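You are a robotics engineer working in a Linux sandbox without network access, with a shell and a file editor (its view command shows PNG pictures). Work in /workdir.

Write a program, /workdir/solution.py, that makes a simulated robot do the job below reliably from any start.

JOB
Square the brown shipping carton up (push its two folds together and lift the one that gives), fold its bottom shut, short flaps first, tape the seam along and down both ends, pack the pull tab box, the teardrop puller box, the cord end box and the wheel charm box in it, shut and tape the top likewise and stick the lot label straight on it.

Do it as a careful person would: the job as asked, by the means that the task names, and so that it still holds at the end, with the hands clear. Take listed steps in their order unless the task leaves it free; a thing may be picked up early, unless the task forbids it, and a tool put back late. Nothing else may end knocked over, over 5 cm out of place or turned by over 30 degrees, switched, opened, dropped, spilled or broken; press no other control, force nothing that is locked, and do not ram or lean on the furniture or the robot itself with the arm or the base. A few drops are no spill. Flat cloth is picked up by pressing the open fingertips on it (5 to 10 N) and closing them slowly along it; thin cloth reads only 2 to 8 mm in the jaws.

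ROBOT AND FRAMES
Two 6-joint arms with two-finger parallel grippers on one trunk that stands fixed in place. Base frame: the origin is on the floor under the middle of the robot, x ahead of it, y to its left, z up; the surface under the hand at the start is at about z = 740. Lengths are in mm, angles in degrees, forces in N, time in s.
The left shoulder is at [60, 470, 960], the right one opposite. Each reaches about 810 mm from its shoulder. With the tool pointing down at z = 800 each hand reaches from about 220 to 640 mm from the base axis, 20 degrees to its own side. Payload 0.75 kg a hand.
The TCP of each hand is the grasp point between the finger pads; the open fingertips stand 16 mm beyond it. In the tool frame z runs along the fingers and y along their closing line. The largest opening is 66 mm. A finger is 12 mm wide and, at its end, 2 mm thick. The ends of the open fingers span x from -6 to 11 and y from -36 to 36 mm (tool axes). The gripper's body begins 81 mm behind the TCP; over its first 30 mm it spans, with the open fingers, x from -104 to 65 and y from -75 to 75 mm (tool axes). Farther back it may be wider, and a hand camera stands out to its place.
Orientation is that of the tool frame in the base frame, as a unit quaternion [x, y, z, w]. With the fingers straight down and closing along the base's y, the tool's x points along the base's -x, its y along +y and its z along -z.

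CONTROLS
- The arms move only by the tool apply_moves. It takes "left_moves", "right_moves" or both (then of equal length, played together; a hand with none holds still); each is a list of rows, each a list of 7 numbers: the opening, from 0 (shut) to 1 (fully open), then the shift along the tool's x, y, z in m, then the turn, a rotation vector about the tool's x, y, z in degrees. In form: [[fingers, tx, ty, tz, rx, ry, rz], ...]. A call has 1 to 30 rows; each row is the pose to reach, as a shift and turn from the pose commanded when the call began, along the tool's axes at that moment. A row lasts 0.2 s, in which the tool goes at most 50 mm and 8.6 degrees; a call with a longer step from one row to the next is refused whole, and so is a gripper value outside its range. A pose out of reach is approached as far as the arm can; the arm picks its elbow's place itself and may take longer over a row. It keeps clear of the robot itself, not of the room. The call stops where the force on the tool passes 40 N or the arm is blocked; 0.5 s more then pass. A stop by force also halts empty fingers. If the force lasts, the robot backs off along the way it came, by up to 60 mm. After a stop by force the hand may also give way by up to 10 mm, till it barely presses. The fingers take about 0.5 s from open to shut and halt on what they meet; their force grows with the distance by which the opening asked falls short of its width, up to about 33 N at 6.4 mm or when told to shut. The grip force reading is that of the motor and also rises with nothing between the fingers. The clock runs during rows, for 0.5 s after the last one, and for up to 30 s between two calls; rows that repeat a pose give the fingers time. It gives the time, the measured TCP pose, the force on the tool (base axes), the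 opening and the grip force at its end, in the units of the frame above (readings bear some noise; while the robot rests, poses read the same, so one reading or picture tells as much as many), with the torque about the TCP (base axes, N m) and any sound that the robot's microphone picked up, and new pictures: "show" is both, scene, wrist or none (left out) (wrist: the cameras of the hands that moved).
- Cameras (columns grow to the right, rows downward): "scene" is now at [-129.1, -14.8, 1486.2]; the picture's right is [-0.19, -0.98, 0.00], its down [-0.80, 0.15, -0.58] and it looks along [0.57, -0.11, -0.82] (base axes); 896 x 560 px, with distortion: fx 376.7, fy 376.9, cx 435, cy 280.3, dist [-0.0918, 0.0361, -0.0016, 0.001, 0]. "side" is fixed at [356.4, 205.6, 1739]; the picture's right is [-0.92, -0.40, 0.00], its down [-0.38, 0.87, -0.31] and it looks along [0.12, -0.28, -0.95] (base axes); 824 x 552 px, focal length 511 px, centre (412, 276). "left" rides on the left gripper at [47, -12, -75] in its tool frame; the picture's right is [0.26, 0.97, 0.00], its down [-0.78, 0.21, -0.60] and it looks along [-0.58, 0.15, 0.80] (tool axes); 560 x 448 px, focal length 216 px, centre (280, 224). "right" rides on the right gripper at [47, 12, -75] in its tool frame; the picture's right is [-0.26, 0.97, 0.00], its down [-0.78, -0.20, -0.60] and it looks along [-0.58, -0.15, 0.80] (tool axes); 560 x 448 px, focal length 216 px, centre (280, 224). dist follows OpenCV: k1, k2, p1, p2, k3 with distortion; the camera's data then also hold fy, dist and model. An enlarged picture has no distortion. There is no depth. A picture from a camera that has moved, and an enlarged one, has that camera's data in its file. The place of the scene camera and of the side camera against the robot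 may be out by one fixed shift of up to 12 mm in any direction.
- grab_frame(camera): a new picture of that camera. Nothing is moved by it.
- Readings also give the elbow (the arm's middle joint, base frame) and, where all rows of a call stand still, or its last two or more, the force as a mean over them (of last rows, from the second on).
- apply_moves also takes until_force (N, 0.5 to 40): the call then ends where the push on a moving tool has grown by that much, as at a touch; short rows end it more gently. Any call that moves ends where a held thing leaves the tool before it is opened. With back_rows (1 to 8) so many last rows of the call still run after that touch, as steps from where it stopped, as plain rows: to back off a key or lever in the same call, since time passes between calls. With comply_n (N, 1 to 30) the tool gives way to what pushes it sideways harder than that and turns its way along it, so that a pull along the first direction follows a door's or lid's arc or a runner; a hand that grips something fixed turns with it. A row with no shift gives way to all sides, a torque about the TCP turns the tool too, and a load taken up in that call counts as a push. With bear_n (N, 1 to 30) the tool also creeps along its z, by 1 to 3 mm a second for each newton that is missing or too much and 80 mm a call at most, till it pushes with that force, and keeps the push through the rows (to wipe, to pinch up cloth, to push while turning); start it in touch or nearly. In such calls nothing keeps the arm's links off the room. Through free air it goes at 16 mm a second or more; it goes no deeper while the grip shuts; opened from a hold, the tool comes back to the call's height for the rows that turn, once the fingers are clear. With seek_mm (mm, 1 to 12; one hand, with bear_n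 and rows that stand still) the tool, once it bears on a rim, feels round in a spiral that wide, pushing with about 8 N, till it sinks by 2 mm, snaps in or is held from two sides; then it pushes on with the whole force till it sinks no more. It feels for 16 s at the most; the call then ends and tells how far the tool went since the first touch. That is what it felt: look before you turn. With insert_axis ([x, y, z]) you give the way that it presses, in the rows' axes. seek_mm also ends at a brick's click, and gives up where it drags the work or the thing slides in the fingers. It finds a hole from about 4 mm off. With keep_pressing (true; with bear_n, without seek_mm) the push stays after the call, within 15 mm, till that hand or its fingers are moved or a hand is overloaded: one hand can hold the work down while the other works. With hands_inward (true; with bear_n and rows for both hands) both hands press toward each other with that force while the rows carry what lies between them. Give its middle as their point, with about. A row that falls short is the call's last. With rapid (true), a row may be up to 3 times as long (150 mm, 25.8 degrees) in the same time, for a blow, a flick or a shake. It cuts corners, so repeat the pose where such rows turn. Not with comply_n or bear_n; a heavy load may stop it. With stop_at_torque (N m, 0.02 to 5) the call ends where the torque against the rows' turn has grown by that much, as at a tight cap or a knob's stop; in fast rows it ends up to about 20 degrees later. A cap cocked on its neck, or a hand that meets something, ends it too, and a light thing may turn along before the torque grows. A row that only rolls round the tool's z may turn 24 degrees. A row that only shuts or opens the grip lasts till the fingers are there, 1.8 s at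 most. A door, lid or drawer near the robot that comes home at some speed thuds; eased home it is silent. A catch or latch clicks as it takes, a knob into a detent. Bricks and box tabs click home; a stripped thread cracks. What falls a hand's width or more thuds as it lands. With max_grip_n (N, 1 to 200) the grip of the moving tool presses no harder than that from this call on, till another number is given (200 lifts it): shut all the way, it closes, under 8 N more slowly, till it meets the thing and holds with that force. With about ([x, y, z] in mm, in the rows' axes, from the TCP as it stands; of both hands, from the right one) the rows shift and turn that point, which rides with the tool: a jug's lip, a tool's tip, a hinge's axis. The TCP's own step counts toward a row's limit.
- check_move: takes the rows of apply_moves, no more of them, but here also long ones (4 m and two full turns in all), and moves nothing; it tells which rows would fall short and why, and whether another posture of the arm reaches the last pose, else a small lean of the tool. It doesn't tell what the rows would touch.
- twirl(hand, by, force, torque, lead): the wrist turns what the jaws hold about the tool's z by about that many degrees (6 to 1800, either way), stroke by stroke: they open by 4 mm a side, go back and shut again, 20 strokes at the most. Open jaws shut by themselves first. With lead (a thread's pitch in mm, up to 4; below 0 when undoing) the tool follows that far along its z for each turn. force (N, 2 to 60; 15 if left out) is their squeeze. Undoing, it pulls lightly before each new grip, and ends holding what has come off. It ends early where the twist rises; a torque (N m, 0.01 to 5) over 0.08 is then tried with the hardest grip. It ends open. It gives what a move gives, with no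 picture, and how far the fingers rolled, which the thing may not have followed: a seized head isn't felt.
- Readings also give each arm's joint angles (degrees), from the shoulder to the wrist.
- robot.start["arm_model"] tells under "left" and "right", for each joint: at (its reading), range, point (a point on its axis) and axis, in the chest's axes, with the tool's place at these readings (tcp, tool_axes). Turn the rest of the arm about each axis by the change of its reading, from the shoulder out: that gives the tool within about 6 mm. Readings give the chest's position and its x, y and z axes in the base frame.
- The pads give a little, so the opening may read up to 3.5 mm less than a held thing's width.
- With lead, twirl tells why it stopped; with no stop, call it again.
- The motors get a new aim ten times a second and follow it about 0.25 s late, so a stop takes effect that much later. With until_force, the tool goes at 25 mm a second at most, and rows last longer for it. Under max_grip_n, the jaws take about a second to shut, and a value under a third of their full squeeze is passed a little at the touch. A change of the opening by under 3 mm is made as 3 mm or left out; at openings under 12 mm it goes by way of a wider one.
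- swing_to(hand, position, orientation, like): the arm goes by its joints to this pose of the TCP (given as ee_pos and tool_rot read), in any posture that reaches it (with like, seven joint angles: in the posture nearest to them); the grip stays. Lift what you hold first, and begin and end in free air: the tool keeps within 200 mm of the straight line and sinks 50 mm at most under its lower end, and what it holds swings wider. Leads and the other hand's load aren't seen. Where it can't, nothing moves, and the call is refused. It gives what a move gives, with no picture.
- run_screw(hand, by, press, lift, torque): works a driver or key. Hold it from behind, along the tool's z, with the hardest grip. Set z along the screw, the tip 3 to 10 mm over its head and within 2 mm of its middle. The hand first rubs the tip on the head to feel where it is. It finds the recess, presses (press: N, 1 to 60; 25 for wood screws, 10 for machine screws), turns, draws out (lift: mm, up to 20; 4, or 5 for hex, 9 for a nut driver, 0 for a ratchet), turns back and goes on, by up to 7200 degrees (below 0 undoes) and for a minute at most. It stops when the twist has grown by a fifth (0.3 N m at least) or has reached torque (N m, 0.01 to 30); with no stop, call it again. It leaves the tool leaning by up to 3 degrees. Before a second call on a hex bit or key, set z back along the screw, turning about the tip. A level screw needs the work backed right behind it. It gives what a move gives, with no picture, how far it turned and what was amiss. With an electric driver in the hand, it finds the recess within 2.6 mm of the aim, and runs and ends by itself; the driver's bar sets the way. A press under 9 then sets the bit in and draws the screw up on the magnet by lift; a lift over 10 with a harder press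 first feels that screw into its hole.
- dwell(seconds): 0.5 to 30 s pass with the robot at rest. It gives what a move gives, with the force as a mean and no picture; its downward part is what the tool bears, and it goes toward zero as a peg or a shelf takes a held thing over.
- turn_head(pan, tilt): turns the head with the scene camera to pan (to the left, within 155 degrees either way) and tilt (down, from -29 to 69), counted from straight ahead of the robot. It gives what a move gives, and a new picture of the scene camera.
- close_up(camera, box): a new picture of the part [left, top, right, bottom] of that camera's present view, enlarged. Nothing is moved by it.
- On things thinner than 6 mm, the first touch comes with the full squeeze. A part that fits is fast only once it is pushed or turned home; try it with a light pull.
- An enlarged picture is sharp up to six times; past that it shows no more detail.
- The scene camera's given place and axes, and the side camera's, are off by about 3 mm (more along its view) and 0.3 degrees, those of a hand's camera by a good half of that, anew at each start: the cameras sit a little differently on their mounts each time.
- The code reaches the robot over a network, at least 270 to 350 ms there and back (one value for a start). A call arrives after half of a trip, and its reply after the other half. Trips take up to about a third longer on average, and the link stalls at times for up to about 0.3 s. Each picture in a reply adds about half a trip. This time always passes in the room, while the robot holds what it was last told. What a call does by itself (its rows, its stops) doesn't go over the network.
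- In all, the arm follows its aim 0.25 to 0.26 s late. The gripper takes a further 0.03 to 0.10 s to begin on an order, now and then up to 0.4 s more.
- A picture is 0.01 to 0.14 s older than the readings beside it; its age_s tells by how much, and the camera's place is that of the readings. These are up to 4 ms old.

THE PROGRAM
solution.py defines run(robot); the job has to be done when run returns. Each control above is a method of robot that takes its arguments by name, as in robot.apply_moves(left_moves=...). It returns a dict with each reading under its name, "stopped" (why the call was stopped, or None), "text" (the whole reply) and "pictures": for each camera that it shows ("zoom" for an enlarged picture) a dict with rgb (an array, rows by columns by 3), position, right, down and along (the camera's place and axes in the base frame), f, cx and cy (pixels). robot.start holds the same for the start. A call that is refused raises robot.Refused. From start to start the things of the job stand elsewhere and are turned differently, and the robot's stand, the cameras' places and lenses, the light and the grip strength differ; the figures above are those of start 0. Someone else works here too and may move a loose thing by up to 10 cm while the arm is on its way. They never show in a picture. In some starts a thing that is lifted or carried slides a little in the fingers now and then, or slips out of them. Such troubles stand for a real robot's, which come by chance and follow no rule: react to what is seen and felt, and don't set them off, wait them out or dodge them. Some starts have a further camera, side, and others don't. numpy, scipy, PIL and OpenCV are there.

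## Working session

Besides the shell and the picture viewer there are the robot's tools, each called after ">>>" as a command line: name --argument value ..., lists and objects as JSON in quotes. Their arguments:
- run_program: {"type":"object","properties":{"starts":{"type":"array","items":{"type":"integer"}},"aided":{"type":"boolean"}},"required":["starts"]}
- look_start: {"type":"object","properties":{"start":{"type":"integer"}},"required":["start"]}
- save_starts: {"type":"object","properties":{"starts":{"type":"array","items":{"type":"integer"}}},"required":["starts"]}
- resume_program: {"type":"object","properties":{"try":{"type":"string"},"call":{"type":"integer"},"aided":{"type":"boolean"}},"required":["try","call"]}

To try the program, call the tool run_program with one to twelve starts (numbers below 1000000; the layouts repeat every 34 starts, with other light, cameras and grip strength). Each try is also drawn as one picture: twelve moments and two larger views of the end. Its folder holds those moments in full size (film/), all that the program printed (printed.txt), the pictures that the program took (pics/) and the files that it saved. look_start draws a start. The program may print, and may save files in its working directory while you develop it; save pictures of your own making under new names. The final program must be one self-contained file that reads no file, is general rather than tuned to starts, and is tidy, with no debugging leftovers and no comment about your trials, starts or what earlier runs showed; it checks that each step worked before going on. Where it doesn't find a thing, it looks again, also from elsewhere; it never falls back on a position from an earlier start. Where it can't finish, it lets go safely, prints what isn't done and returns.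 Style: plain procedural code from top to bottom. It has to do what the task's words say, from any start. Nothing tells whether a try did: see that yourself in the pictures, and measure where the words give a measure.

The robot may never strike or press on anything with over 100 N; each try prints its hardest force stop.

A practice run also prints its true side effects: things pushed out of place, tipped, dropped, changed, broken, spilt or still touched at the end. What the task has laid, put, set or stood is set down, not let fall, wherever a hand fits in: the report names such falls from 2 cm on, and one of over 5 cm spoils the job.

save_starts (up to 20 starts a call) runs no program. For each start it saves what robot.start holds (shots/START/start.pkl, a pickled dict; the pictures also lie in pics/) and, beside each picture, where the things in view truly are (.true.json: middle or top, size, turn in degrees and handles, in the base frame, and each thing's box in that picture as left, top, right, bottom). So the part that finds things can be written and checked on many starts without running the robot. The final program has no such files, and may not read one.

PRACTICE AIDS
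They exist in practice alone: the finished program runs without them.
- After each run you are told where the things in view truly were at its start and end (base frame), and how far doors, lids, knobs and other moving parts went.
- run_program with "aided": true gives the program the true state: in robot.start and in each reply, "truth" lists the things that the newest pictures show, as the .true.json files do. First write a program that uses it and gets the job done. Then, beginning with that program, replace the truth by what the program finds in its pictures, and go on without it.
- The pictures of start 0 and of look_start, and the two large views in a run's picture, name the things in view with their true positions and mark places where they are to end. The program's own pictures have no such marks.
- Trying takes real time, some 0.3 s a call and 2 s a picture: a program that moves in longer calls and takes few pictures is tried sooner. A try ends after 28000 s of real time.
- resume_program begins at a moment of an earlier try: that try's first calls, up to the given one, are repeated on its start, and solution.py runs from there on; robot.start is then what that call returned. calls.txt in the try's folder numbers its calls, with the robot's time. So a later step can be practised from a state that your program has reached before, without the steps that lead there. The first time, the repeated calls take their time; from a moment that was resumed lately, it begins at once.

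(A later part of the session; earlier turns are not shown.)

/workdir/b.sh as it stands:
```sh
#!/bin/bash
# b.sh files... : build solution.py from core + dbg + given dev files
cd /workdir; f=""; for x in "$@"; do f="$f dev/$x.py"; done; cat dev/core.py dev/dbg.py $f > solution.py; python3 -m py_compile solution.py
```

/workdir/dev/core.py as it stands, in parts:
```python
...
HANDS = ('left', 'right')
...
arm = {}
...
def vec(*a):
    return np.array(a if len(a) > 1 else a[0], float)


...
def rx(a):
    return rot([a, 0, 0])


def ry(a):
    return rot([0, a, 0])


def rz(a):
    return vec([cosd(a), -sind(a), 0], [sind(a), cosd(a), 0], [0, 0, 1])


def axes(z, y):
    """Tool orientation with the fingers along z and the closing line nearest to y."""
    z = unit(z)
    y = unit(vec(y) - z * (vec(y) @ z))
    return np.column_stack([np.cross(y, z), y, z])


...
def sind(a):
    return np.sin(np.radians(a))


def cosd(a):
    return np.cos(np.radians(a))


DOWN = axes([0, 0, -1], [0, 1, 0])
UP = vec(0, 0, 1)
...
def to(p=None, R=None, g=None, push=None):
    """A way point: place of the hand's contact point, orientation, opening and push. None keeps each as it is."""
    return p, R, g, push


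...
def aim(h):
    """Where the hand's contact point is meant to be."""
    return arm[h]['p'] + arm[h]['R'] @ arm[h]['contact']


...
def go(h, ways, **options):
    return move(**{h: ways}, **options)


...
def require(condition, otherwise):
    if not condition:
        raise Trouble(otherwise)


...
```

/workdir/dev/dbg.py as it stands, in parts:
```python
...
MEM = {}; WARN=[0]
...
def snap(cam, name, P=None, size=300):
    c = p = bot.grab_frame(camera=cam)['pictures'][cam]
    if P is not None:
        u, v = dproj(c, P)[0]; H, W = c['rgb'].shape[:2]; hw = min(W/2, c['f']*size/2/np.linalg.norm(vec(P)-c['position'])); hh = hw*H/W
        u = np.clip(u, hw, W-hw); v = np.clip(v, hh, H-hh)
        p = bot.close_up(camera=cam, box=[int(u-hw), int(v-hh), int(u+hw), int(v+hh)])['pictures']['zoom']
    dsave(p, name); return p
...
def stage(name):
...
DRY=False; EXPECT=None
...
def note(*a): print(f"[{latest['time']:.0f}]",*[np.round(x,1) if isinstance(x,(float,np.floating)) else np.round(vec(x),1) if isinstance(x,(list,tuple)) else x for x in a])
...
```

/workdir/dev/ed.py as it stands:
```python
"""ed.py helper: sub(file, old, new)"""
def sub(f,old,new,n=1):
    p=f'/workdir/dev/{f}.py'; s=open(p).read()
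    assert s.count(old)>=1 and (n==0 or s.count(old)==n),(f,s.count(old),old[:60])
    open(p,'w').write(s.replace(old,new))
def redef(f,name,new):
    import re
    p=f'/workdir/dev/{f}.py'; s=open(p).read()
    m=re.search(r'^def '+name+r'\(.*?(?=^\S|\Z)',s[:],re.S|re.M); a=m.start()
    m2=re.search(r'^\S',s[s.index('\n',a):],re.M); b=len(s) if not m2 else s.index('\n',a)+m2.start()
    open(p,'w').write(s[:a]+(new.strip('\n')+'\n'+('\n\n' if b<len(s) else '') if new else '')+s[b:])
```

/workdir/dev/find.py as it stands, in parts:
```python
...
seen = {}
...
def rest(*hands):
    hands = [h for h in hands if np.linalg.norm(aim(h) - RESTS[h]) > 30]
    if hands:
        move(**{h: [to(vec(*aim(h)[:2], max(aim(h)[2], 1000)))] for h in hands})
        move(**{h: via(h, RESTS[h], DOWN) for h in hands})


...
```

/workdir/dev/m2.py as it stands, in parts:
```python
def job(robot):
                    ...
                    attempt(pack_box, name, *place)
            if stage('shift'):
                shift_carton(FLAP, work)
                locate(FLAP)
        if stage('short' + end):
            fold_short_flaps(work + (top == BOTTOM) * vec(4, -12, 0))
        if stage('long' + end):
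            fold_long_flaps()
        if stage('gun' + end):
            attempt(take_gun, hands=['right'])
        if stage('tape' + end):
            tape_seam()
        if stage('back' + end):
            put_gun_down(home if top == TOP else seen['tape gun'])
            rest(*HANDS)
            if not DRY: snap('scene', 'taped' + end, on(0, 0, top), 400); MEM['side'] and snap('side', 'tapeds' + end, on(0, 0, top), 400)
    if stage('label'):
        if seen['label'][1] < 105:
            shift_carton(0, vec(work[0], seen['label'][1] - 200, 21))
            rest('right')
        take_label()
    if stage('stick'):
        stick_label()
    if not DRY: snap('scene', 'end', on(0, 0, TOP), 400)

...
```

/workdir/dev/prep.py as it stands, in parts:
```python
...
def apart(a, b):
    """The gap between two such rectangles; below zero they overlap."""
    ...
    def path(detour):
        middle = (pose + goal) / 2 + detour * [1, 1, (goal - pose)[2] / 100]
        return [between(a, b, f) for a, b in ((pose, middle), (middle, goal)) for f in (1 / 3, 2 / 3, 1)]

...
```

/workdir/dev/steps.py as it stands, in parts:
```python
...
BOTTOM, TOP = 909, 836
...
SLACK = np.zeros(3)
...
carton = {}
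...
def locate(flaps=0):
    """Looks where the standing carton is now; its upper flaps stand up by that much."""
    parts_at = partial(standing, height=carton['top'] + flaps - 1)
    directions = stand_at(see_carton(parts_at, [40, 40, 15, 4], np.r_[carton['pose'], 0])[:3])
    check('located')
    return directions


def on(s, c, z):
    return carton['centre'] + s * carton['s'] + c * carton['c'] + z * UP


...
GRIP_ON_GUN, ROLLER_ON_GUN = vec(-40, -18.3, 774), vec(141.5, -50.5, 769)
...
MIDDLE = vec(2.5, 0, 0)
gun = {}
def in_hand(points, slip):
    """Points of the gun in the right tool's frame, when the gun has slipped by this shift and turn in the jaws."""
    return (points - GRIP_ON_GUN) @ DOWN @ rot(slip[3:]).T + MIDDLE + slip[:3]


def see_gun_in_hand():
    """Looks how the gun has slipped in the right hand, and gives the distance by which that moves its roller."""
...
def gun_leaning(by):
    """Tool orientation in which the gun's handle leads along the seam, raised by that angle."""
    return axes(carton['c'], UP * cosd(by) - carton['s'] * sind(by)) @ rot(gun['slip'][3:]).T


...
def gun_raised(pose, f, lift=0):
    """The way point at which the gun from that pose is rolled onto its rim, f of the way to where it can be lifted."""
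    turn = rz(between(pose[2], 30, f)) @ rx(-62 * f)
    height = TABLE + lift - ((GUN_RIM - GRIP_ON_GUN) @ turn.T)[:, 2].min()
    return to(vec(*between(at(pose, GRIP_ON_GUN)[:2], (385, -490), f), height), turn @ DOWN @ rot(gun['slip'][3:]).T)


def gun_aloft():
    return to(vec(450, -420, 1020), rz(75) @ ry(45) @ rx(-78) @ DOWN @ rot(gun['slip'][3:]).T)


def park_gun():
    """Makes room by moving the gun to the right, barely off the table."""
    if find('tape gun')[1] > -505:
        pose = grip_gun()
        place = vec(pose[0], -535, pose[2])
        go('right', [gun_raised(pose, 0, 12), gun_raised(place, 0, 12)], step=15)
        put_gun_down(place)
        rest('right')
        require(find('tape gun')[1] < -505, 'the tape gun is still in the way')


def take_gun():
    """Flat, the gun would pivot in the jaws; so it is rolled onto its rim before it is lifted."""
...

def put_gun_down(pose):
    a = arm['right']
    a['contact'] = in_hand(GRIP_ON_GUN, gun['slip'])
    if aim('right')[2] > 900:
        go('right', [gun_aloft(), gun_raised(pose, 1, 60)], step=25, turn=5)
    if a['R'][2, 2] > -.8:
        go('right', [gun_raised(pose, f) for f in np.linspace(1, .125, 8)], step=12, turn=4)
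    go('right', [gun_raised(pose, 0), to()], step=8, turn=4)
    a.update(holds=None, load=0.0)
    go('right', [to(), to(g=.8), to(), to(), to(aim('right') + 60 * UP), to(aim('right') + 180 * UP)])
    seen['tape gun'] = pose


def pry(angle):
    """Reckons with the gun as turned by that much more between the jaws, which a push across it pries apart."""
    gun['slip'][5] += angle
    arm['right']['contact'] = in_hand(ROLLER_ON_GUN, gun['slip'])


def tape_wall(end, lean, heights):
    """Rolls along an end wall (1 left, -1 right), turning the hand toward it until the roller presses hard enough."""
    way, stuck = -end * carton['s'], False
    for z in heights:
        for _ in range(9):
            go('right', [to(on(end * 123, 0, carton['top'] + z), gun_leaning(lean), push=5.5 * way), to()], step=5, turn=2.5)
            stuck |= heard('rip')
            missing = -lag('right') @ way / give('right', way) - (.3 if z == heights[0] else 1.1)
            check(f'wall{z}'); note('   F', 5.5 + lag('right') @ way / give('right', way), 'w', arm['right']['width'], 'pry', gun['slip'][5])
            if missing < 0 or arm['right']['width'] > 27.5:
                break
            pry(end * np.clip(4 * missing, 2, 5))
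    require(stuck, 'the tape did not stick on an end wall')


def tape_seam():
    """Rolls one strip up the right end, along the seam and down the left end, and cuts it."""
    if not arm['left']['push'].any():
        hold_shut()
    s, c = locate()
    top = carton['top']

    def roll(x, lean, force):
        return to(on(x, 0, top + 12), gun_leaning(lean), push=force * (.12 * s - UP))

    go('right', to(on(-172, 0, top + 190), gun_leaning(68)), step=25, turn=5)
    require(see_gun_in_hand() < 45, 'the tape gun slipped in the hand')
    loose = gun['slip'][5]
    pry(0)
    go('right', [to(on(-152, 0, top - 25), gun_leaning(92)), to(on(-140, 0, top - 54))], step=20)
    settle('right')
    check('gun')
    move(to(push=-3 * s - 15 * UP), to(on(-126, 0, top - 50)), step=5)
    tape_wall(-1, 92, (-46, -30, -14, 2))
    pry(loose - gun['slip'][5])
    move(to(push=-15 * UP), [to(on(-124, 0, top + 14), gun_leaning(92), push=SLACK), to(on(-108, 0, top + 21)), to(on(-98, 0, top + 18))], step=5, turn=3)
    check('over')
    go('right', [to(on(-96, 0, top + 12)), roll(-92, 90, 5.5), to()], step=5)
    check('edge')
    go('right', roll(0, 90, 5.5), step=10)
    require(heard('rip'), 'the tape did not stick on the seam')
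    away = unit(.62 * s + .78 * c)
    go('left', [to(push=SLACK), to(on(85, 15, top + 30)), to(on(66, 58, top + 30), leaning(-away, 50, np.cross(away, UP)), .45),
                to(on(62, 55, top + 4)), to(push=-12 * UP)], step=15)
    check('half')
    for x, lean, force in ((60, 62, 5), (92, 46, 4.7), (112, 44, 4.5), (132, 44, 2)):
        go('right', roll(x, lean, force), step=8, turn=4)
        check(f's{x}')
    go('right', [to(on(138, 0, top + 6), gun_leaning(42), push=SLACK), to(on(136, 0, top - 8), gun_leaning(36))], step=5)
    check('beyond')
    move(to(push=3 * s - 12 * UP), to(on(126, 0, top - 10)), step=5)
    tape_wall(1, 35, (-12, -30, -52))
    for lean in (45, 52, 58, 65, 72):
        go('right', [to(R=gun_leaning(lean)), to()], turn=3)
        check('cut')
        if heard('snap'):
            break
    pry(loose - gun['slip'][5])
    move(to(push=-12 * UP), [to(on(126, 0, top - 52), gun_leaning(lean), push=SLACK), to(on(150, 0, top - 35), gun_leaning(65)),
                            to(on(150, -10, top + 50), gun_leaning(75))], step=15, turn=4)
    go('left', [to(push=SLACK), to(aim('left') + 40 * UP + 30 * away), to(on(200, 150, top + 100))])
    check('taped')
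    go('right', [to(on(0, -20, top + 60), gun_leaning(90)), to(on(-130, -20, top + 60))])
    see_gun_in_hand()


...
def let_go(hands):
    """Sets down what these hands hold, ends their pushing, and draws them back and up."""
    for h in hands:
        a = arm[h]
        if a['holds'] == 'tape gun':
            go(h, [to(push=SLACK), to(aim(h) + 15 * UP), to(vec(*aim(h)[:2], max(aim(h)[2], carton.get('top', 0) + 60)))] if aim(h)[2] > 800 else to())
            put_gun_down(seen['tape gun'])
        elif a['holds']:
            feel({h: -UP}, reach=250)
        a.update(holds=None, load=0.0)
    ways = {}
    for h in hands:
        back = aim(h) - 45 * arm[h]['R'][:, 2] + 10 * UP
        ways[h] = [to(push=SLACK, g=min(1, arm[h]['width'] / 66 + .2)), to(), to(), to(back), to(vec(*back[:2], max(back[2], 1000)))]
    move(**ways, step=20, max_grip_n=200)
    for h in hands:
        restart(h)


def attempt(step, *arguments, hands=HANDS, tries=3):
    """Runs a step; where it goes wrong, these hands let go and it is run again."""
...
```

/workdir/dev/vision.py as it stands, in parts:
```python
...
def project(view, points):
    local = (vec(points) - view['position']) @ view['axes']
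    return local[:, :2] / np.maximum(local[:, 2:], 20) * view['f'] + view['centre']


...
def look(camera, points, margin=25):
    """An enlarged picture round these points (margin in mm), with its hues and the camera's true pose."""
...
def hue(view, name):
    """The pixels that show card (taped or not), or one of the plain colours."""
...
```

```bash
cd /workdir; python3 - <<'E'
import sys; sys.path.insert(0,'dev')
from ed import *
redef('steps','gun_aloft','''
def gun_aloft():
    return to(vec(450, -420, 1020), rz(75) @ ry(45) @ rx(-78) @ DOWN)


def gun_over(x):
    """The way point at which the hand carries the gun over the seam, clear of the carton."""
    return to(on(x, 0, carton['top'] + 222), axes(carton['c'] - .1 * UP, UP * cosd(66) - carton['s'] * sind(66)))
''')
sub('steps','''    go('right', to(on(-172, 0, top + 190), gun_leaning(68)), step=25, turn=5)
''','''    go('right', gun_over(-172), step=25, turn=5)
''')
sub('steps','''    go('right', [to(on(0, -20, top + 60), gun_leaning(90)), to(on(-130, -20, top + 60))])
    see_gun_in_hand()
''','''

def tape_up(home):
    """Tapes the shut carton, sets the gun down at home and looks at the seam."""
    take_gun()
    tape_seam()
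    put_gun_down(home)
    rest(*HANDS)
    locate()
    if not DRY: snap('scene', f"taped{carton['top']}", on(0, 0, carton['top']), 400)
    seam = vec([on(x, y, carton['top']) for x in range(-102, 103, 4) for y in (-8, 8)])
    view = look('scene', seam)
    if DRY: return
    columns, rows = project(view, seam).astype(int).T
    note('seam', 100 * hue(view, 'orange')[rows, columns].mean())
    require(hue(view, 'orange')[rows, columns].mean() > .95, 'the tape does not cover the seam')
''')
redef('steps','put_gun_down','''
def put_gun_down(pose):
    a = arm['right']
    a['contact'] = MIDDLE
    if aim('right')[2] > 900:
        x = (aim('right') - carton['centre']) @ carton['s']
        if x > -250:
            go('right', [to(vec(*aim('right')[:2], gun_over(0)[0][2]), push=SLACK), gun_over(min(x, 100)), gun_over(-172)], step=25, turn=5)
        go('right', gun_aloft(), step=25, turn=5)
        see_gun_in_hand()
        a['contact'] = in_hand(GRIP_ON_GUN, gun['slip'])
        go('right', gun_raised(pose, 1, 60), step=25, turn=5)
    if a['R'][2, 2] > -.8:
        go('right', [gun_raised(pose, f) for f in np.linspace(1, .125, 8)], step=12, turn=4)
    go('right', [gun_raised(pose, 0), to()], step=8, turn=4)
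    a.update(holds=None, load=0.0)
    go('right', [to(), to(g=.8), to(), to(), to(aim('right') + 60 * UP), to(aim('right') + 180 * UP)])
    seen['tape gun'] = pose
''')
sub('steps','''    loose = gun['slip'][5]
    pry(0)
''','''    pry(0)
''')
sub('steps',"pry(loose - gun['slip'][5])","pry(0)",2)
redef('steps','pry','''
def pry(angle):
    """Reckons with the gun as turned by that angle between the jaws, which a push across it pries apart."""
    gun['slip'][5] = angle
    arm['right']['contact'] = in_hand(ROLLER_ON_GUN, gun['slip'])
''')
sub('steps',"pry(end * np.clip(4 * missing, 2, 5))","pry(gun['slip'][5] + end * np.clip(4 * missing, 2, 5))")
sub('steps',"""            go(h, [to(push=SLACK), to(aim(h) + 15 * UP), to(vec(*aim(h)[:2], max(aim(h)[2], carton.get('top', 0) + 60)))] if aim(h)[2] > 800 else to())
""","")
sub('steps',"tape_wall(1, 35,","tape_wall(1, 34,")
sub('m2','''        if stage('gun' + end):
            attempt(take_gun, hands=['right'])
        if stage('tape' + end):
            tape_seam()
        if stage('back' + end):
            put_gun_down(home if top == TOP else seen['tape gun'])
            rest(*HANDS)
            if not DRY: snap('scene', 'taped' + end, on(0, 0, top), 400); MEM['side'] and snap('side', 'tapeds' + end, on(0, 0, top), 400)
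''','''        if stage('gun' + end):
            attempt(tape_up, home if top == TOP else seen['tape gun'], hands=['right'])
''')
E
./b.sh vision find steps prep m2; python3 dev/dry.py -v 6 | grep -E 'gun|tape' | cut -c1-150 | sed -n '8,48p'; python3 dev/dry.py 0 9 18 27 29 4 | cut -c1-140
```

```text
L tape_up:1300 take_gun:1204 r [ 385. -490.  827.] [ 29.  25. 136. -82.  64.  71.]
L tape_up:1300 take_gun:1206 r [ 450. -420. 1020.] [  32.   -5.  139. -112.   61.    3.]
L tape_up:1301 tape_seam:1260 r [ 444. -261. 1131.] [  34.  -19.  129. -141.   22.  -61.]
L tape_up:1301 tape_seam:1263 r [ 432. -231.  855.] [  34.   -4.  143. -164.   53.   -9.]
L tape_up:1301 tape_seam:1264 r [ 432. -231.  855.] [  33.   -3.  143. -164.   51.   -8.]
L tape_up:1301 tape_seam:1264 r [ 432. -231.  855.] [  34.   -3.  143. -164.   51.   -8.]
L tape_up:1301 tape_seam:1264 r [ 432. -231.  855.] [  34.   -3.  143. -164.   51.   -8.]
L tape_up:1301 tape_seam:1266 l [355. -30. 913.] [ 58.  30.  80.   7.  46. -16.]
L tape_up:1301 tape_seam:1266 r [ 427. -218.  859.] [  37.   -5.  142. -159.   51.  -12.]
L tape_seam:1267 tape_wall:1240 r [ 426. -215.  863.] [  40.   -5.  141. -159.   50.   -7.]
L tape_seam:1267 tape_wall:1240 r [ 426. -215.  879.] [  40.   -8.  140. -158.   46.   -9.]
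L tape_seam:1267 tape_wall:1240 r [ 426. -215.  895.] [  40.  -11.  138. -156.   42.  -12.]
L tape_seam:1267 tape_wall:1240 r [ 426. -215.  911.] [  40.  -13.  137. -153.   39.  -14.]
L tape_up:1301 tape_seam:1269 l [355. -30. 913.] [ 57.  30.  80.   6.  47. -16.]
L tape_up:1301 tape_seam:1269 r [ 417. -191.  927.] [  43.  -13.  134. -144.   39.  -29.]
L tape_up:1301 tape_seam:1271 r [ 415. -186.  921.] [  46.  -11.  134. -140.   40.  -33.]
L tape_up:1301 tape_seam:1273 r [ 382. -100.  921.] [  62.   -2.  124. -121.   50.  -47.]
L tape_up:1301 tape_seam:1276 l [411. -22. 913.] [ 39.  50.  54.  41.  76. -94.]
L tape_up:1301 tape_seam:1280 r [360. -44. 921.] [  78.   17.   99. -104.   60.  -86.]
L tape_up:1301 tape_seam:1280 r [349. -14. 921.] [  83.   30.   81.  -99.   64. -107.]
L tape_up:1301 tape_seam:1280 r [342.   5. 921.] [  84.   35.   74.  -97.   65. -112.]
L tape_up:1301 tape_seam:1280 r [335.  23. 921.] [  85.   38.   67.  -99.   65. -117.]
L tape_up:1301 tape_seam:1282 r [333.  27. 901.] [  86.   45.   61. -102.   67. -125.]
L tape_up:1301 tape_seam:1284 l [411. -22. 913.] [ 39.  50.  54.  39.  77. -94.]
L tape_up:1301 tape_seam:1284 r [337.  18. 899.] [  85.   41.   66. -103.   66. -123.]
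L tape_seam:1285 tape_wall:1240 r [338.  15. 897.] [  84.   44.   65. -102.   69. -129.]
L tape_seam:1285 tape_wall:1240 r [338.  15. 879.] [  84.   46.   67. -103.   69. -126.]
L tape_seam:1285 tape_wall:1240 r [338.  15. 857.] [  84.   48.   67. -104.   70. -123.]
L tape_up:1301 tape_seam:1287 r [338.  15. 857.] [  82.   39.   76. -105.   68. -110.]
L tape_up:1301 tape_seam:1287 r [338.  15. 857.] [  81.   35.   81. -106.   68. -102.]
L tape_up:1301 tape_seam:1287 r [338.  15. 857.] [  80.   32.   86. -107.   67.  -95.]
L tape_up:1301 tape_seam:1287 r [338.  15. 857.] [  79.   28.   91. -109.   67.  -86.]
L tape_up:1301 tape_seam:1287 r [338.  15. 857.] [  78.   25.   96. -110.   66.  -77.]
L tape_up:1301 tape_seam:1292 l [411. -22. 913.] [ 39.  50.  54.  41.  76. -94.]
L tape_up:1301 tape_seam:1292 r [319.  36. 959.] [  82.   19.   84. -101.   62.  -89.]
L tape_up:1301 tape_seam:1294 l [ 450.  140. 1009.] [  22.   30.   63.   49.   93. -101.]
L tape_up:1302 put_gun_down:1216 r [ 444. -261. 1131.] [  34.  -19.  130. -142.   22.  -61.]
L tape_up:1302 put_gun_down:1217 r [ 450. -420. 1020.] [  32.   -4.  139. -112.   61.    4.]
L tape_up:1302 put_gun_down:1220 r [ 385. -490.  887.] [ 29.  12. 136. -77.  66.  57.]
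L tape_up:1302 put_gun_down:1222 r [ 364. -639.  785.] [-25.  19. 123. -11.  32. -28.]
L tape_up:1302 put_gun_down:1223 r [ 361. -661.  774.] [-32.  23. 118.   1.  38. -42.]
== layout 0
== layout 9
L attempt:1457 stand_carton_up:1830 r [462. -45. 988.] [ 39.  33.  57.  24.  70. -56.] jump 30
== layout 18
L square_carton:1769 hold_lip:1737 l [ 328. -162.  746.] [ 75.  63.  58. -60.  30.   6.] plate 178
L square_carton:1769 hold_lip:1738 l [ 341. -170.  744.] [ 74.  66.  52. -55.  31.   1.] j1 margin 4
L square_carton:1769 hold_lip:1740 l [ 341. -170.  744.] [ 74.  65.  52. -55.  31.   0.] j1 margin 4
L square_carton:1769 hold_lip:1744 l [ 341. -170.  744.] [ 73.  66.  53. -51.  32.   1.] j1 margin 4
L attempt:1457 square_carton:1804 l [338. -99. 900.] [ 72.  33.  80. -50.  32.  -6.] j1 margin 4
L take_label:1399 l [545.  14. 815.] [ 58.  66.  48. -76.  59.  16.] j1 margin 4
L take_label:1400 l [545.  14. 815.] [ 58.  66.  50. -76.  60.  16.] j1 margin 4
L take_label:1400 l [545.  14. 815.] [ 58.  66.  48. -75.  59.  16.] j1 margin 4
L take_label:1400 l [545.  14. 815.] [ 58.  66.  50. -76.  60.  16.] j1 margin 4
L take_label:1401 l [545.  14. 815.] [ 58.  66.  50. -76.  60.  16.] j1 margin 4
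L take_label:1403 l [496.   7. 935.] [ 63.  47.  58. -71.  66.   9.] j1 margin 4
L stick_label:1411 l [ 394. -130.  931.] [ 58.  39.  78. 110.  10. 156.] pitch 10
L stick_label:1412 l [ 394. -130.  931.] [ 58.  39.  79. 109.  11. 156.] pitch 10
L stick_label:1412 l [ 394. -130.  931.] [ 58.  39.  78. 110.  10. 156.] pitch 10
L stick_label:1412 l [ 394. -130.  931.] [ 58.  39.  79. 109.  11. 156.] pitch 10
L stick_label:1414 l [ 391. -125.  848.] [ 58.  47.  82. 145.  18. 119.] pitch 11
== layout 27
L attempt:1457 stand_carton_up:1830 r [462. -45. 988.] [ 39.  33.  57.  24.  70. -56.] jump 25
== layout 29
L attempt:1457 stand_carton_up:1830 r [462. -45. 988.] [ 39.  33.  57.  24.  70. -56.] jump 23
== layout 4
```

```bash
cd /workdir; python3 - <<'E'
import sys; sys.path.insert(0,'dev')
from ed import *
sub('steps',"axes(carton['c'] - .1 * UP, UP","axes(carton['c'] + .08 * UP, UP")
sub('steps',"""[to(vec(*aim('right')[:2], gun_over(0)[0][2]), push=SLACK), gun_over(min(x, 100)), gun_over(-172)]""","""[gun_over(min(x, 200)), gun_over(-172)]""")
sub('steps',"""UP * cosd(66) - carton['s'] * sind(66)))""","""UP * cosd(66) - carton['s'] * sind(66)), push=SLACK)""")
E
./b.sh vision find steps prep m2; python3 dev/dry.py -v 6 | grep -E 'gun|tape' | cut -c1-150 | grep -E '1131|1058'
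```

```text
L tape_up:1301 tape_seam:1260 r [ 444. -261. 1131.] [  34.  -16.  134. -159.   38.  -44.]
L tape_up:1302 put_gun_down:1216 r [ 444. -261. 1131.] [  34.  -16.  135. -159.   38.  -44.]
L tape_up:1301 tape_seam:1260 r [ 440. -249. 1058.] [  37.   -4.  140. -161.   55.  -38.]
L tape_up:1302 put_gun_down:1216 r [ 440. -249. 1058.] [  37.   -4.  141. -161.   55.  -38.]
```

>>> run_program --starts '[0,6,9,18,27,29]' --aided true

```text
start 0: the program ran to its end; ended at 870 s after 605 calls; force stops 1, the hardest at 40 N; side effects: lot carton back bottom is still touched; tape gun is still touched; picture: runs/075_start0/film.png
truly, at the start (base frame, mm): pull tab box middle [416.0, 34.0, 757.0], turned -2.0 degrees; brown shipping carton inside top [486.0, -168.0, 818.0], turned -94.0 degrees; teardrop puller box middle [402.0, 156.0, 757.0], turned -176.0 degrees; cord end box middle [527.0, 41.0, 757.0], turned -67.0 degrees; wheel charm box middle [536.0, 160.0, 757.0], turned 7.0 degrees; lot label middle [645.0, 87.0, 815.0], turned -95.0 degrees; brown shipping carton left bottom flap middle [448.0, -130.0, 748.0], turned to 0.0 degrees (shut 90.0, open 0.0); brown shipping carton front bottom flap middle [442.0, -164.0, 742.0], turned to 0.0 degrees (shut 90.0, open 0.0); brown shipping carton back bottom flap middle [431.0, -314.0, 751.0], turned to 0.0 degrees (shut 90.0, open 0.0); brown shipping carton left wall middle [528.0, -136.0, 748.0], turned to 2.0 degrees (shut 90.0, open 0.0); brown shipping carton back wall middle [514.0, -320.0, 751.0], turned to 178.0 degrees (shut 90.0, open 0.0); label feeder middle [671.0, 85.0, 777.0], turned -95.0 degrees; brown shipping carton left top flap middle [608.0, -141.0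, 748.0], turned to 0.0 degrees (shut 90.0, open 0.0); brown shipping carton front top flap middle [609.0, -177.0, 742.0], turned to 0.0 degrees (shut 90.0, open 0.0); brown shipping carton back top flap middle [598.0, -326.0, 751.0], turned to 0.0 degrees (shut 90.0, open 0.0)
truly, at the end (base frame, mm): brown shipping carton middle [277.0, -36.0, 873.0], turned -94.0 degrees; pull tab box middle [468.0, 290.0, 757.0], turned -91.0 degrees; brown shipping carton inside top [355.0, -37.0, 909.0], turned -94.0 degrees; teardrop puller box middle [397.0, 290.0, 757.0], turned 89.0 degrees; cord end box middle [544.0, 291.0, 757.0], turned -91.0 degrees; wheel charm box middle [319.0, 289.0, 757.0], turned 88.0 degrees; lot label middle [645.0, 87.0, 815.0], turned -95.0 degrees; red tape gun middle [448.0, -231.0, 1041.0], turned 167.0 degrees; brown shipping carton left bottom flap middle [359.0, 34.0, 904.0], turned to 90.0 degrees (shut 90.0, open 0.0); brown shipping carton back bottom flap middle [394.0, -43.0, 914.0], turned to 90.3 degrees (shut 90.0, open 0.0); brown shipping carton left wall middle [361.0, 68.0, 859.0], turned to 88.5 degrees (shut 90.0, open 0.0); brown shipping carton back wall middle [430.0, -50.0, 868.0], turned to 91.5 degrees (shut 90.0, open 0.0); brown shipping carton front bottom flap middle [317.0, -34.0, 917.0], turned to 90.1 degrees (shut 90.0, open 0.0); brown shipping carton left top flap middle [357.0, 60.0, 780.0], turned to 0.9 degrees (shut 90.0, open 0.0); brown shipping carton back top flap middle [415.0, -57.0, 786.0], turned to 17.6 degrees (shut 90.0, open 0.0); brown shipping carton right bottom flap middle [351.0, -112.0, 919.0], turned to 90.0 degrees (shut 90.0, open 0.0)
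truly, parts that move: brown shipping carton left bottom flap turns from 90 (shut) to 0 (open) degrees: 0 at the start, -0.8 to 90.3 on the way, 90 at the end; brown shipping carton front bottom flap turns from 90 (shut) to 0 (open) degrees: 0 at the start, -1.1 to 90.3 on the way, 90.1 at the end; brown shipping carton back bottom flap turns from 90 (shut) to 0 (open) degrees: 0 at the start, -9.2 to 90.3 on the way, 90.3 at the end; brown shipping carton left wall turns from 90 (shut) to 0 (open) degrees: 2 at the start, 2 to 135 on the way, 88.5 at the end; brown shipping carton back wall turns from 90 (shut) to 0 (open) degrees: 178 at the start, 45 to 178 on the way, 91.5 at the end; brown shipping carton left top flap turns from 90 (shut) to 0 (open) degrees: 0 at the start, 0 to 0.9 on the way, 0.9 at the end; brown shipping carton front top flap turns from 90 (shut) to 0 (open) degrees: 0 at the start, -0.6 to 1.3 on the way, -0.3 at the end; brown shipping carton back top flap turns from 90 (shut) to 0 (open) degrees: 0 at the start, 0 to 18.3 on the way, 17.6 at the end

start 6: the program ran to its end; ended at 703 s after 465 calls; force stops 2, the hardest at 40 N; side effects: tape gun is still touched; picture: runs/075_start6/film.png
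truly, at the start (base frame, mm): brown shipping carton middle [370.0, -240.0, 742.0], turned -90.0 degrees; pull tab box middle [265.0, -31.0, 757.0], turned 176.0 degrees; brown shipping carton inside top [330.0, -240.0, 818.0], turned -90.0 degrees; teardrop puller box middle [265.0, 91.0, 757.0], turned -38.0 degrees; cord end box middle [458.0, -63.0, 757.0], turned 121.0 degrees; wheel charm box middle [423.0, 71.0, 757.0], turned -21.0 degrees; lot label middle [554.0, 15.0, 815.0], turned -90.0 degrees; brown shipping carton left wall middle [370.0, -205.0, 748.0], turned to 2.0 degrees (shut 90.0, open 0.0); brown shipping carton back wall middle [370.0, -390.0, 751.0], turned to 178.0 degrees (shut 90.0, open 0.0); brown shipping carton front top flap middle [454.0, -240.0, 742.0], turned to 0.0 degrees (shut 90.0, open 0.0); brown shipping carton left top flap middle [450.0, -205.0, 748.0], turned to 0.0 degrees (shut 90.0, open 0.0); brown shipping carton back top flap middle [454.0, -390.0, 751.0], turned to 0.0 degrees (shut 90.0, open 0.0); brown shipping carton left bottom flap middle [290.0, -205.0, 748.0], turned to 0.0 degrees (shut 90.0, open 0.0); brown shipping carton front bottom flap middle [286.0, -240.0, 742.0], turned to 0.0 degrees (shut 90.0, open 0.0); brown shipping carton back bottom flap middle [286.0, -390.0, 751.0], turned to 0.0 degrees (shut 90.0, open 0.0); label feeder middle [580.0, 15.0, 777.0], turned -90.0 degrees
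truly, at the end (base frame, mm): brown shipping carton middle [310.0, -109.0, 861.0], turned -69.0 degrees; pull tab box middle [447.0, 282.0, 757.0], turned -91.0 degrees; brown shipping carton inside top [381.0, -81.0, 901.0], turned -69.0 degrees; teardrop puller box middle [293.0, 285.0, 757.0], turned 90.0 degrees; cord end box middle [528.0, 288.0, 757.0], turned 89.0 degrees; wheel charm box middle [368.0, 287.0, 757.0], turned -91.0 degrees; lot label middle [554.0, 15.0, 815.0], turned -90.0 degrees; red tape gun middle [309.0, 120.0, 998.0], turned -61.0 degrees; brown shipping carton left bottom flap middle [355.0, -14.0, 903.0], turned to 90.0 degrees (shut 90.0, open 0.0); brown shipping carton back bottom flap middle [419.0, -70.0, 907.0], turned to 90.3 degrees (shut 90.0, open 0.0); brown shipping carton back wall middle [454.0, -56.0, 861.0], turned to 91.4 degrees (shut 90.0, open 0.0); brown shipping carton left wall middle [341.0, 22.0, 861.0], turned to 88.6 degrees (shut 90.0, open 0.0); brown shipping carton front bottom flap middle [346.0, -95.0, 907.0], turned to 90.3 degrees (shut 90.0, open 0.0); brown shipping carton right bottom flap middle [410.0, -151.0, 903.0], turned to 90.0 degrees (shut 90.0, open 0.0); brown shipping carton back top flap middle [453.0, -56.0, 778.0], turned to 1.5 degrees (shut 90.0, open 0.0); brown shipping carton left top flap middle [341.0, 22.0, 782.0], turned to 0.0 degrees (shut 90.0, open 0.0)
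truly, parts that move: brown shipping carton left wall turns from 90 (shut) to 0 (open) degrees: 2 at the start, 2 to 90.7 on the way, 88.6 at the end; brown shipping carton back wall turns from 90 (shut) to 0 (open) degrees: 178 at the start, 45 to 178 on the way, 91.4 at the end; brown shipping carton front top flap turns from 90 (shut) to 0 (open) degrees: 0 at the start, -0.6 to 1.1 on the way, 0.3 at the end; brown shipping carton left top flap turns from 90 (shut) to 0 (open) degrees: 0 at the start, 0 to 0 on the way, 0 at the end; brown shipping carton back top flap turns from 90 (shut) to 0 (open) degrees: 0 at the start, 0 to 2.9 on the way, 1.5 at the end; brown shipping carton left bottom flap turns from 90 (shut) to 0 (open) degrees: 0 at the start, -0.7 to 90 on the way, 90 at the end; brown shipping carton front bottom flap turns from 90 (shut) to 0 (open) degrees: 0 at the start, -1.4 to 90.3 on the way, 90.3 at the end; brown shipping carton back bottom flap turns from 90 (shut) to 0 (open) degrees: 0 at the start, -7 to 90.3 on the way, 90.3 at the end

start 9: the program ran to its end; ended at 201 s after 129 calls; force stops 3, the hardest at 48 N; side effects: none; picture: runs/075_start9/film.png
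truly, at the start (base frame, mm): brown shipping carton middle [414.0, -77.0, 742.0], turned -72.0 degrees; pull tab box middle [322.0, 144.0, 757.0], turned -37.0 degrees; brown shipping carton inside top [376.0, -90.0, 818.0], turned -72.0 degrees; teardrop puller box middle [300.0, 264.0, 757.0], turned -175.0 degrees; cord end box middle [518.0, 163.0, 757.0], turned 101.0 degrees; wheel charm box middle [463.0, 288.0, 757.0], turned 156.0 degrees; lot label middle [604.0, 215.0, 815.0], turned -90.0 degrees; brown shipping carton left bottom flap middle [327.0, -69.0, 748.0], turned to 0.0 degrees (shut 90.0, open 0.0); brown shipping carton left wall middle [403.0, -44.0, 748.0], turned to 2.0 degrees (shut 90.0, open 0.0); brown shipping carton front bottom flap middle [334.0, -104.0, 742.0], turned to 0.0 degrees (shut 90.0, open 0.0); brown shipping carton left top flap middle [479.0, -19.0, 748.0], turned to 0.0 degrees (shut 90.0, open 0.0); brown shipping carton front top flap middle [493.0, -51.0, 742.0], turned to 0.0 degrees (shut 90.0, open 0.0); brown shipping carton back bottom flap middle [381.0, -246.0, 751.0], turned to 0.0 degrees (shut 90.0, open 0.0); brown shipping carton back wall middle [461.0, -220.0, 751.0], turned to 178.0 degrees (shut 90.0, open 0.0); brown shipping carton back top flap middle [540.0, -193.0, 751.0], turned to 0.0 degrees (shut 90.0, open 0.0); label feeder middle [630.0, 215.0, 777.0], turned -90.0 degrees
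truly, at the end (base frame, mm): brown shipping carton middle [414.0, -77.0, 742.0], turned -72.0 degrees; pull tab box middle [287.0, 359.0, 757.0], turned 90.0 degrees; brown shipping carton inside top [376.0, -90.0, 818.0], turned -72.0 degrees; teardrop puller box middle [300.0, 264.0, 757.0], turned -175.0 degrees; cord end box middle [518.0, 163.0, 757.0], turned 101.0 degrees; wheel charm box middle [463.0, 288.0, 757.0], turned 156.0 degrees; lot label middle [604.0, 215.0, 815.0], turned -90.0 degrees; label feeder middle [630.0, 215.0, 777.0], turned -90.0 degrees; brown shipping carton left top flap middle [479.0, -19.0, 748.0], turned to 0.0 degrees (shut 90.0, open 0.0); brown shipping carton front top flap middle [493.0, -51.0, 742.0], turned to 0.0 degrees (shut 90.0, open 0.0); brown shipping carton left wall middle [403.0, -44.0, 748.0], turned to 2.0 degrees (shut 90.0, open 0.0); brown shipping carton left bottom flap middle [327.0, -69.0, 748.0], turned to 0.0 degrees (shut 90.0, open 0.0); brown shipping carton front bottom flap middle [334.0, -104.0, 742.0], turned to 0.0 degrees (shut 90.0, open 0.0); brown shipping carton back top flap middle [540.0, -193.0, 751.0], turned to 0.0 degrees (shut 90.0, open 0.0); brown shipping carton back wall middle [461.0, -220.0, 751.0], turned to 178.0 degrees (shut 90.0, open 0.0); brown shipping carton back bottom flap middle [381.0, -246.0, 751.0], turned to 0.0 degrees (shut 90.0, open 0.0)
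truly, parts that move: brown shipping carton left bottom flap turns from 90 (shut) to 0 (open) degrees: 0 at the start, 0 to 0 on the way, 0 at the end; brown shipping carton left wall turns from 90 (shut) to 0 (open) degrees: 2 at the start, 2 to 2 on the way, 2 at the end; brown shipping carton front bottom flap turns from 90 (shut) to 0 (open) degrees: 0 at the start, 0 to 0 on the way, 0 at the end; brown shipping carton left top flap turns from 90 (shut) to 0 (open) degrees: 0 at the start, 0 to 0 on the way, 0 at the end; brown shipping carton front top flap turns from 90 (shut) to 0 (open) degrees: 0 at the start, 0 to 0 on the way, 0 at the end; brown shipping carton back bottom flap turns from 90 (shut) to 0 (open) degrees: 0 at the start, 0 to 0 on the way, 0 at the end; brown shipping carton back wall turns from 90 (shut) to 0 (open) degrees: 178 at the start, 178 to 178 on the way, 178 at the end; brown shipping carton back top flap turns from 90 (shut) to 0 (open) degrees: 0 at the start, 0 to 0 on the way, 0 at the end

start 18: the program ran to its end; ended at 372 s after 245 calls; force stops 0; side effects: lot carton left bottom is still touched; picture: runs/075_start18/film.png
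truly, at the start (base frame, mm): brown shipping carton middle [427.0, -208.0, 742.0], turned -84.0 degrees; pull tab box middle [321.0, -7.0, 757.0], turned -153.0 degrees; brown shipping carton inside top [388.0, -212.0, 818.0], turned -84.0 degrees; teardrop puller box middle [328.0, 124.0, 757.0], turned -145.0 degrees; cord end box middle [439.0, 43.0, 757.0], turned -83.0 degrees; wheel charm box middle [476.0, 146.0, 757.0], turned 169.0 degrees; lot label middle [596.0, 21.0, 815.0], turned -82.0 degrees; brown shipping carton left bottom flap middle [344.0, -181.0, 748.0], turned to 0.0 degrees (shut 90.0, open 0.0); brown shipping carton front bottom flap middle [344.0, -216.0, 742.0], turned to 0.0 degrees (shut 90.0, open 0.0); label feeder middle [622.0, 25.0, 777.0], turned -82.0 degrees; brown shipping carton left wall middle [423.0, -173.0, 748.0], turned to 2.0 degrees (shut 90.0, open 0.0); brown shipping carton left top flap middle [503.0, -164.0, 748.0], turned to 0.0 degrees (shut 90.0, open 0.0); brown shipping carton back bottom flap middle [360.0, -365.0, 751.0], turned to 0.0 degrees (shut 90.0, open 0.0); brown shipping carton front top flap middle [511.0, -199.0, 742.0], turned to 0.0 degrees (shut 90.0, open 0.0); brown shipping carton back wall middle [443.0, -357.0, 751.0], turned to 178.0 degrees (shut 90.0, open 0.0)
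truly, at the end (base frame, mm): brown shipping carton middle [296.0, 592.0, 889.0], turned 30.0 degrees; pull tab box middle [528.0, 292.0, 757.0], turned -91.0 degrees; teardrop puller box middle [370.0, 290.0, 757.0], turned 89.0 degrees; cord end box middle [451.0, 287.0, 757.0], turned -90.0 degrees; wheel charm box middle [292.0, 294.0, 757.0], turned -90.0 degrees; lot label middle [596.0, 21.0, 815.0], turned -82.0 degrees; brown shipping carton front top flap middle [337.0, 520.0, 897.0], turned to 0.2 degrees (shut 90.0, open 0.0); brown shipping carton front bottom flap middle [256.0, 665.0, 881.0], turned to -0.2 degrees (shut 90.0, open 0.0); brown shipping carton left top flap middle [263.0, 472.0, 804.0], turned to 1.0 degrees (shut 90.0, open 0.0); brown shipping carton left wall middle [223.0, 541.0, 796.0], turned to 83.5 degrees (shut 90.0, open 0.0); brown shipping carton right top flap middle [453.0, 582.0, 843.0], turned to 0.0 degrees (shut 90.0, open 0.0); red tape gun middle [435.0, -597.0, 769.0], turned 20.0 degrees; brown shipping carton right wall middle [414.0, 652.0, 835.0], turned to 83.5 degrees (shut 90.0, open 0.0); brown shipping carton left bottom flap middle [185.0, 611.0, 788.0], turned to 0.3 degrees (shut 90.0, open 0.0); brown shipping carton right bottom flap middle [375.0, 721.0, 827.0], turned to 0.0 degrees (shut 90.0, open 0.0); brown shipping carton back top flap middle [381.0, 528.0, 751.0], turned to 1.1 degrees (shut 90.0, open 0.0)
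truly, parts that move: brown shipping carton left bottom flap turns from 90 (shut) to 0 (open) degrees: 0 at the start, 0 to 0.3 on the way, 0.3 at the end; brown shipping carton front bottom flap turns from 90 (shut) to 0 (open) degrees: 0 at the start, -0.3 to 0.8 on the way, -0.2 at the end; brown shipping carton left wall turns from 90 (shut) to 0 (open) degrees: 2 at the start, 2 to 135 on the way, 83.5 at the end; brown shipping carton left top flap turns from 90 (shut) to 0 (open) degrees: 0 at the start, 0 to 1.3 on the way, 1 at the end; brown shipping carton back bottom flap turns from 90 (shut) to 0 (open) degrees: 0 at the start, 0 to 0 on the way, 0 at the end; brown shipping carton front top flap turns from 90 (shut) to 0 (open) degrees: 0 at the start, 0 to 0.2 on the way, 0.2 at the end; brown shipping carton back wall turns from 90 (shut) to 0 (open) degrees: 178 at the start, 45 to 178 on the way, 97.7 at the end; brown shipping carton back top flap turns from 90 (shut) to 0 (open) degrees: 0 at the start, 0 to 1.1 on the way, 1.1 at the end

start 27: the program ran to its end; ended at 395 s after 257 calls; force stops 1, the hardest at 40 N; side effects: none; picture: runs/075_start27/film.png
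truly, at the start (base frame, mm): brown shipping carton middle [413.0, -130.0, 742.0], turned -95.0 degrees; pull tab box middle [299.0, 132.0, 757.0], turned -64.0 degrees; brown shipping carton inside top [373.0, -127.0, 818.0], turned -95.0 degrees; teardrop puller box middle [299.0, 277.0, 757.0], turned -96.0 degrees; cord end box middle [458.0, 186.0, 757.0], turned 2.0 degrees; wheel charm box middle [462.0, 280.0, 757.0], turned -137.0 degrees; lot label middle [594.0, 174.0, 815.0], turned -93.0 degrees; brown shipping carton left bottom flap middle [336.0, -89.0, 748.0], turned to 0.0 degrees (shut 90.0, open 0.0); brown shipping carton front bottom flap middle [329.0, -124.0, 742.0], turned to 0.0 degrees (shut 90.0, open 0.0); brown shipping carton left wall middle [416.0, -95.0, 748.0], turned to 2.0 degrees (shut 90.0, open 0.0); brown shipping carton left top flap middle [495.0, -102.0, 748.0], turned to 0.0 degrees (shut 90.0, open 0.0); brown shipping carton back bottom flap middle [318.0, -273.0, 751.0], turned to 0.0 degrees (shut 90.0, open 0.0); brown shipping carton front top flap middle [496.0, -137.0, 742.0], turned to 0.0 degrees (shut 90.0, open 0.0); label feeder middle [620.0, 172.0, 777.0], turned -93.0 degrees; brown shipping carton back wall middle [401.0, -280.0, 751.0], turned to 178.0 degrees (shut 90.0, open 0.0)
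truly, at the end (base frame, mm): brown shipping carton middle [498.0, -31.0, 742.0], turned -101.0 degrees; pull tab box middle [346.0, 410.0, 757.0], turned -90.0 degrees; brown shipping carton inside top [459.0, -24.0, 818.0], turned -101.0 degrees; teardrop puller box middle [277.0, 284.0, 757.0], turned -89.0 degrees; cord end box middle [349.0, 292.0, 757.0], turned -89.0 degrees; wheel charm box middle [276.0, 403.0, 757.0], turned -89.0 degrees; lot label middle [596.0, 177.0, 815.0], turned -94.0 degrees; brown shipping carton back bottom flap middle [416.0, -17.0, 895.0], turned to 0.0 degrees (shut 90.0, open 0.0); brown shipping carton left bottom flap middle [440.0, 93.0, 819.0], turned to -0.4 degrees (shut 90.0, open 0.0); brown shipping carton front bottom flap middle [416.0, -16.0, 743.0], turned to 1.1 degrees (shut 90.0, open 0.0); brown shipping carton back wall middle [498.0, -33.0, 895.0], turned to 90.7 degrees (shut 90.0, open 0.0); brown shipping carton right bottom flap middle [399.0, -127.0, 818.0], turned to -0.0 degrees (shut 90.0, open 0.0); brown shipping carton left wall middle [519.0, 78.0, 819.0], turned to 89.3 degrees (shut 90.0, open 0.0); brown shipping carton right wall middle [478.0, -142.0, 819.0], turned to 89.3 degrees (shut 90.0, open 0.0); brown shipping carton back top flap middle [581.0, -48.0, 895.0], turned to 0.0 degrees (shut 90.0, open 0.0); brown shipping carton right top flap middle [556.0, -156.0, 818.0], turned to -0.0 degrees (shut 90.0, open 0.0)
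truly, parts that move: brown shipping carton left bottom flap turns from 90 (shut) to 0 (open) degrees: 0 at the start, -0.4 to 0 on the way, -0.4 at the end; brown shipping carton front bottom flap turns from 90 (shut) to 0 (open) degrees: 0 at the start, -0.1 to 1.2 on the way, 1.1 at the end; brown shipping carton left wall turns from 90 (shut) to 0 (open) degrees: 2 at the start, 2 to 135 on the way, 89.3 at the end; brown shipping carton left top flap turns from 90 (shut) to 0 (open) degrees: 0 at the start, 0 to 1.2 on the way, 1.2 at the end; brown shipping carton back bottom flap turns from 90 (shut) to 0 (open) degrees: 0 at the start, 0 to 0 on the way, 0 at the end; brown shipping carton front top flap turns from 90 (shut) to 0 (open) degrees: 0 at the start, 0 to 0.4 on the way, 0.4 at the end; brown shipping carton back wall turns from 90 (shut) to 0 (open) degrees: 178 at the start, 45 to 178 on the way, 90.7 at the end; brown shipping carton right bottom flap turns from 90 (shut) to 0 (open) degrees: -0 at the start, -0 to -0 on the way, -0 at the end

start 29: the program ran to its end; ended at 1332 s after 1011 calls; force stops 0; side effects: none; picture: runs/075_start29/film.png
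truly, at the start (base frame, mm): pull tab box middle [355.0, 142.0, 757.0], turned -127.0 degrees; brown shipping carton inside top [474.0, -34.0, 818.0], turned -92.0 degrees; teardrop puller box middle [342.0, 263.0, 757.0], turned 54.0 degrees; cord end box middle [557.0, 146.0, 757.0], turned -133.0 degrees; wheel charm box middle [495.0, 263.0, 757.0], turned 129.0 degrees; lot label middle [654.0, 215.0, 815.0], turned -90.0 degrees; brown shipping carton left bottom flap middle [435.0, 2.0, 748.0], turned to 0.0 degrees (shut 90.0, open 0.0); brown shipping carton front bottom flap middle [430.0, -33.0, 742.0], turned to 0.0 degrees (shut 90.0, open 0.0); brown shipping carton back bottom flap middle [425.0, -182.0, 751.0], turned to 0.0 degrees (shut 90.0, open 0.0); brown shipping carton right bottom flap middle [428.0, -218.0, 744.0], turned to -0.0 degrees (shut 90.0, open 0.0); brown shipping carton left wall middle [515.0, 0.0, 748.0], turned to 2.0 degrees (shut 90.0, open 0.0); brown shipping carton back wall middle [509.0, -185.0, 751.0], turned to 178.0 degrees (shut 90.0, open 0.0); brown shipping carton left top flap middle [595.0, -3.0, 748.0], turned to 0.0 degrees (shut 90.0, open 0.0); label feeder middle [680.0, 215.0, 777.0], turned -90.0 degrees; brown shipping carton front top flap middle [597.0, -38.0, 742.0], turned to 0.0 degrees (shut 90.0, open 0.0)
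truly, at the end (base frame, mm): brown shipping carton middle [451.0, -55.0, 787.0], turned -68.0 degrees; lot label middle [412.0, -76.0, 835.0], turned -158.0 degrees; red tape gun middle [513.0, -491.0, 769.0], turned 8.0 degrees
truly, parts that move: brown shipping carton left bottom flap turns from 90 (shut) to 0 (open) degrees: 0 at the start, -0.8 to 90.5 on the way, 89.7 at the end; brown shipping carton front bottom flap turns from 90 (shut) to 0 (open) degrees: 0 at the start, -2.4 to 90.3 on the way, 90 at the end; brown shipping carton back bottom flap turns from 90 (shut) to 0 (open) degrees: 0 at the start, -8.8 to 90.3 on the way, 90 at the end; brown shipping carton right bottom flap turns from 90 (shut) to 0 (open) degrees: -0 at the start, -0.2 to 153.3 on the way, 89.7 at the end; brown shipping carton left wall turns from 90 (shut) to 0 (open) degrees: 2 at the start, 2 to 135 on the way, 89.5 at the end; brown shipping carton back wall turns from 90 (shut) to 0 (open) degrees: 178 at the start, 45 to 178 on the way, 90.5 at the end; brown shipping carton left top flap turns from 90 (shut) to 0 (open) degrees: 0 at the start, 0 to 92.4 on the way, 89.9 at the end; brown shipping carton front top flap turns from 90 (shut) to 0 (open) degrees: 0 at the start, -0.9 to 90.3 on the way, 90.3 at the end
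```

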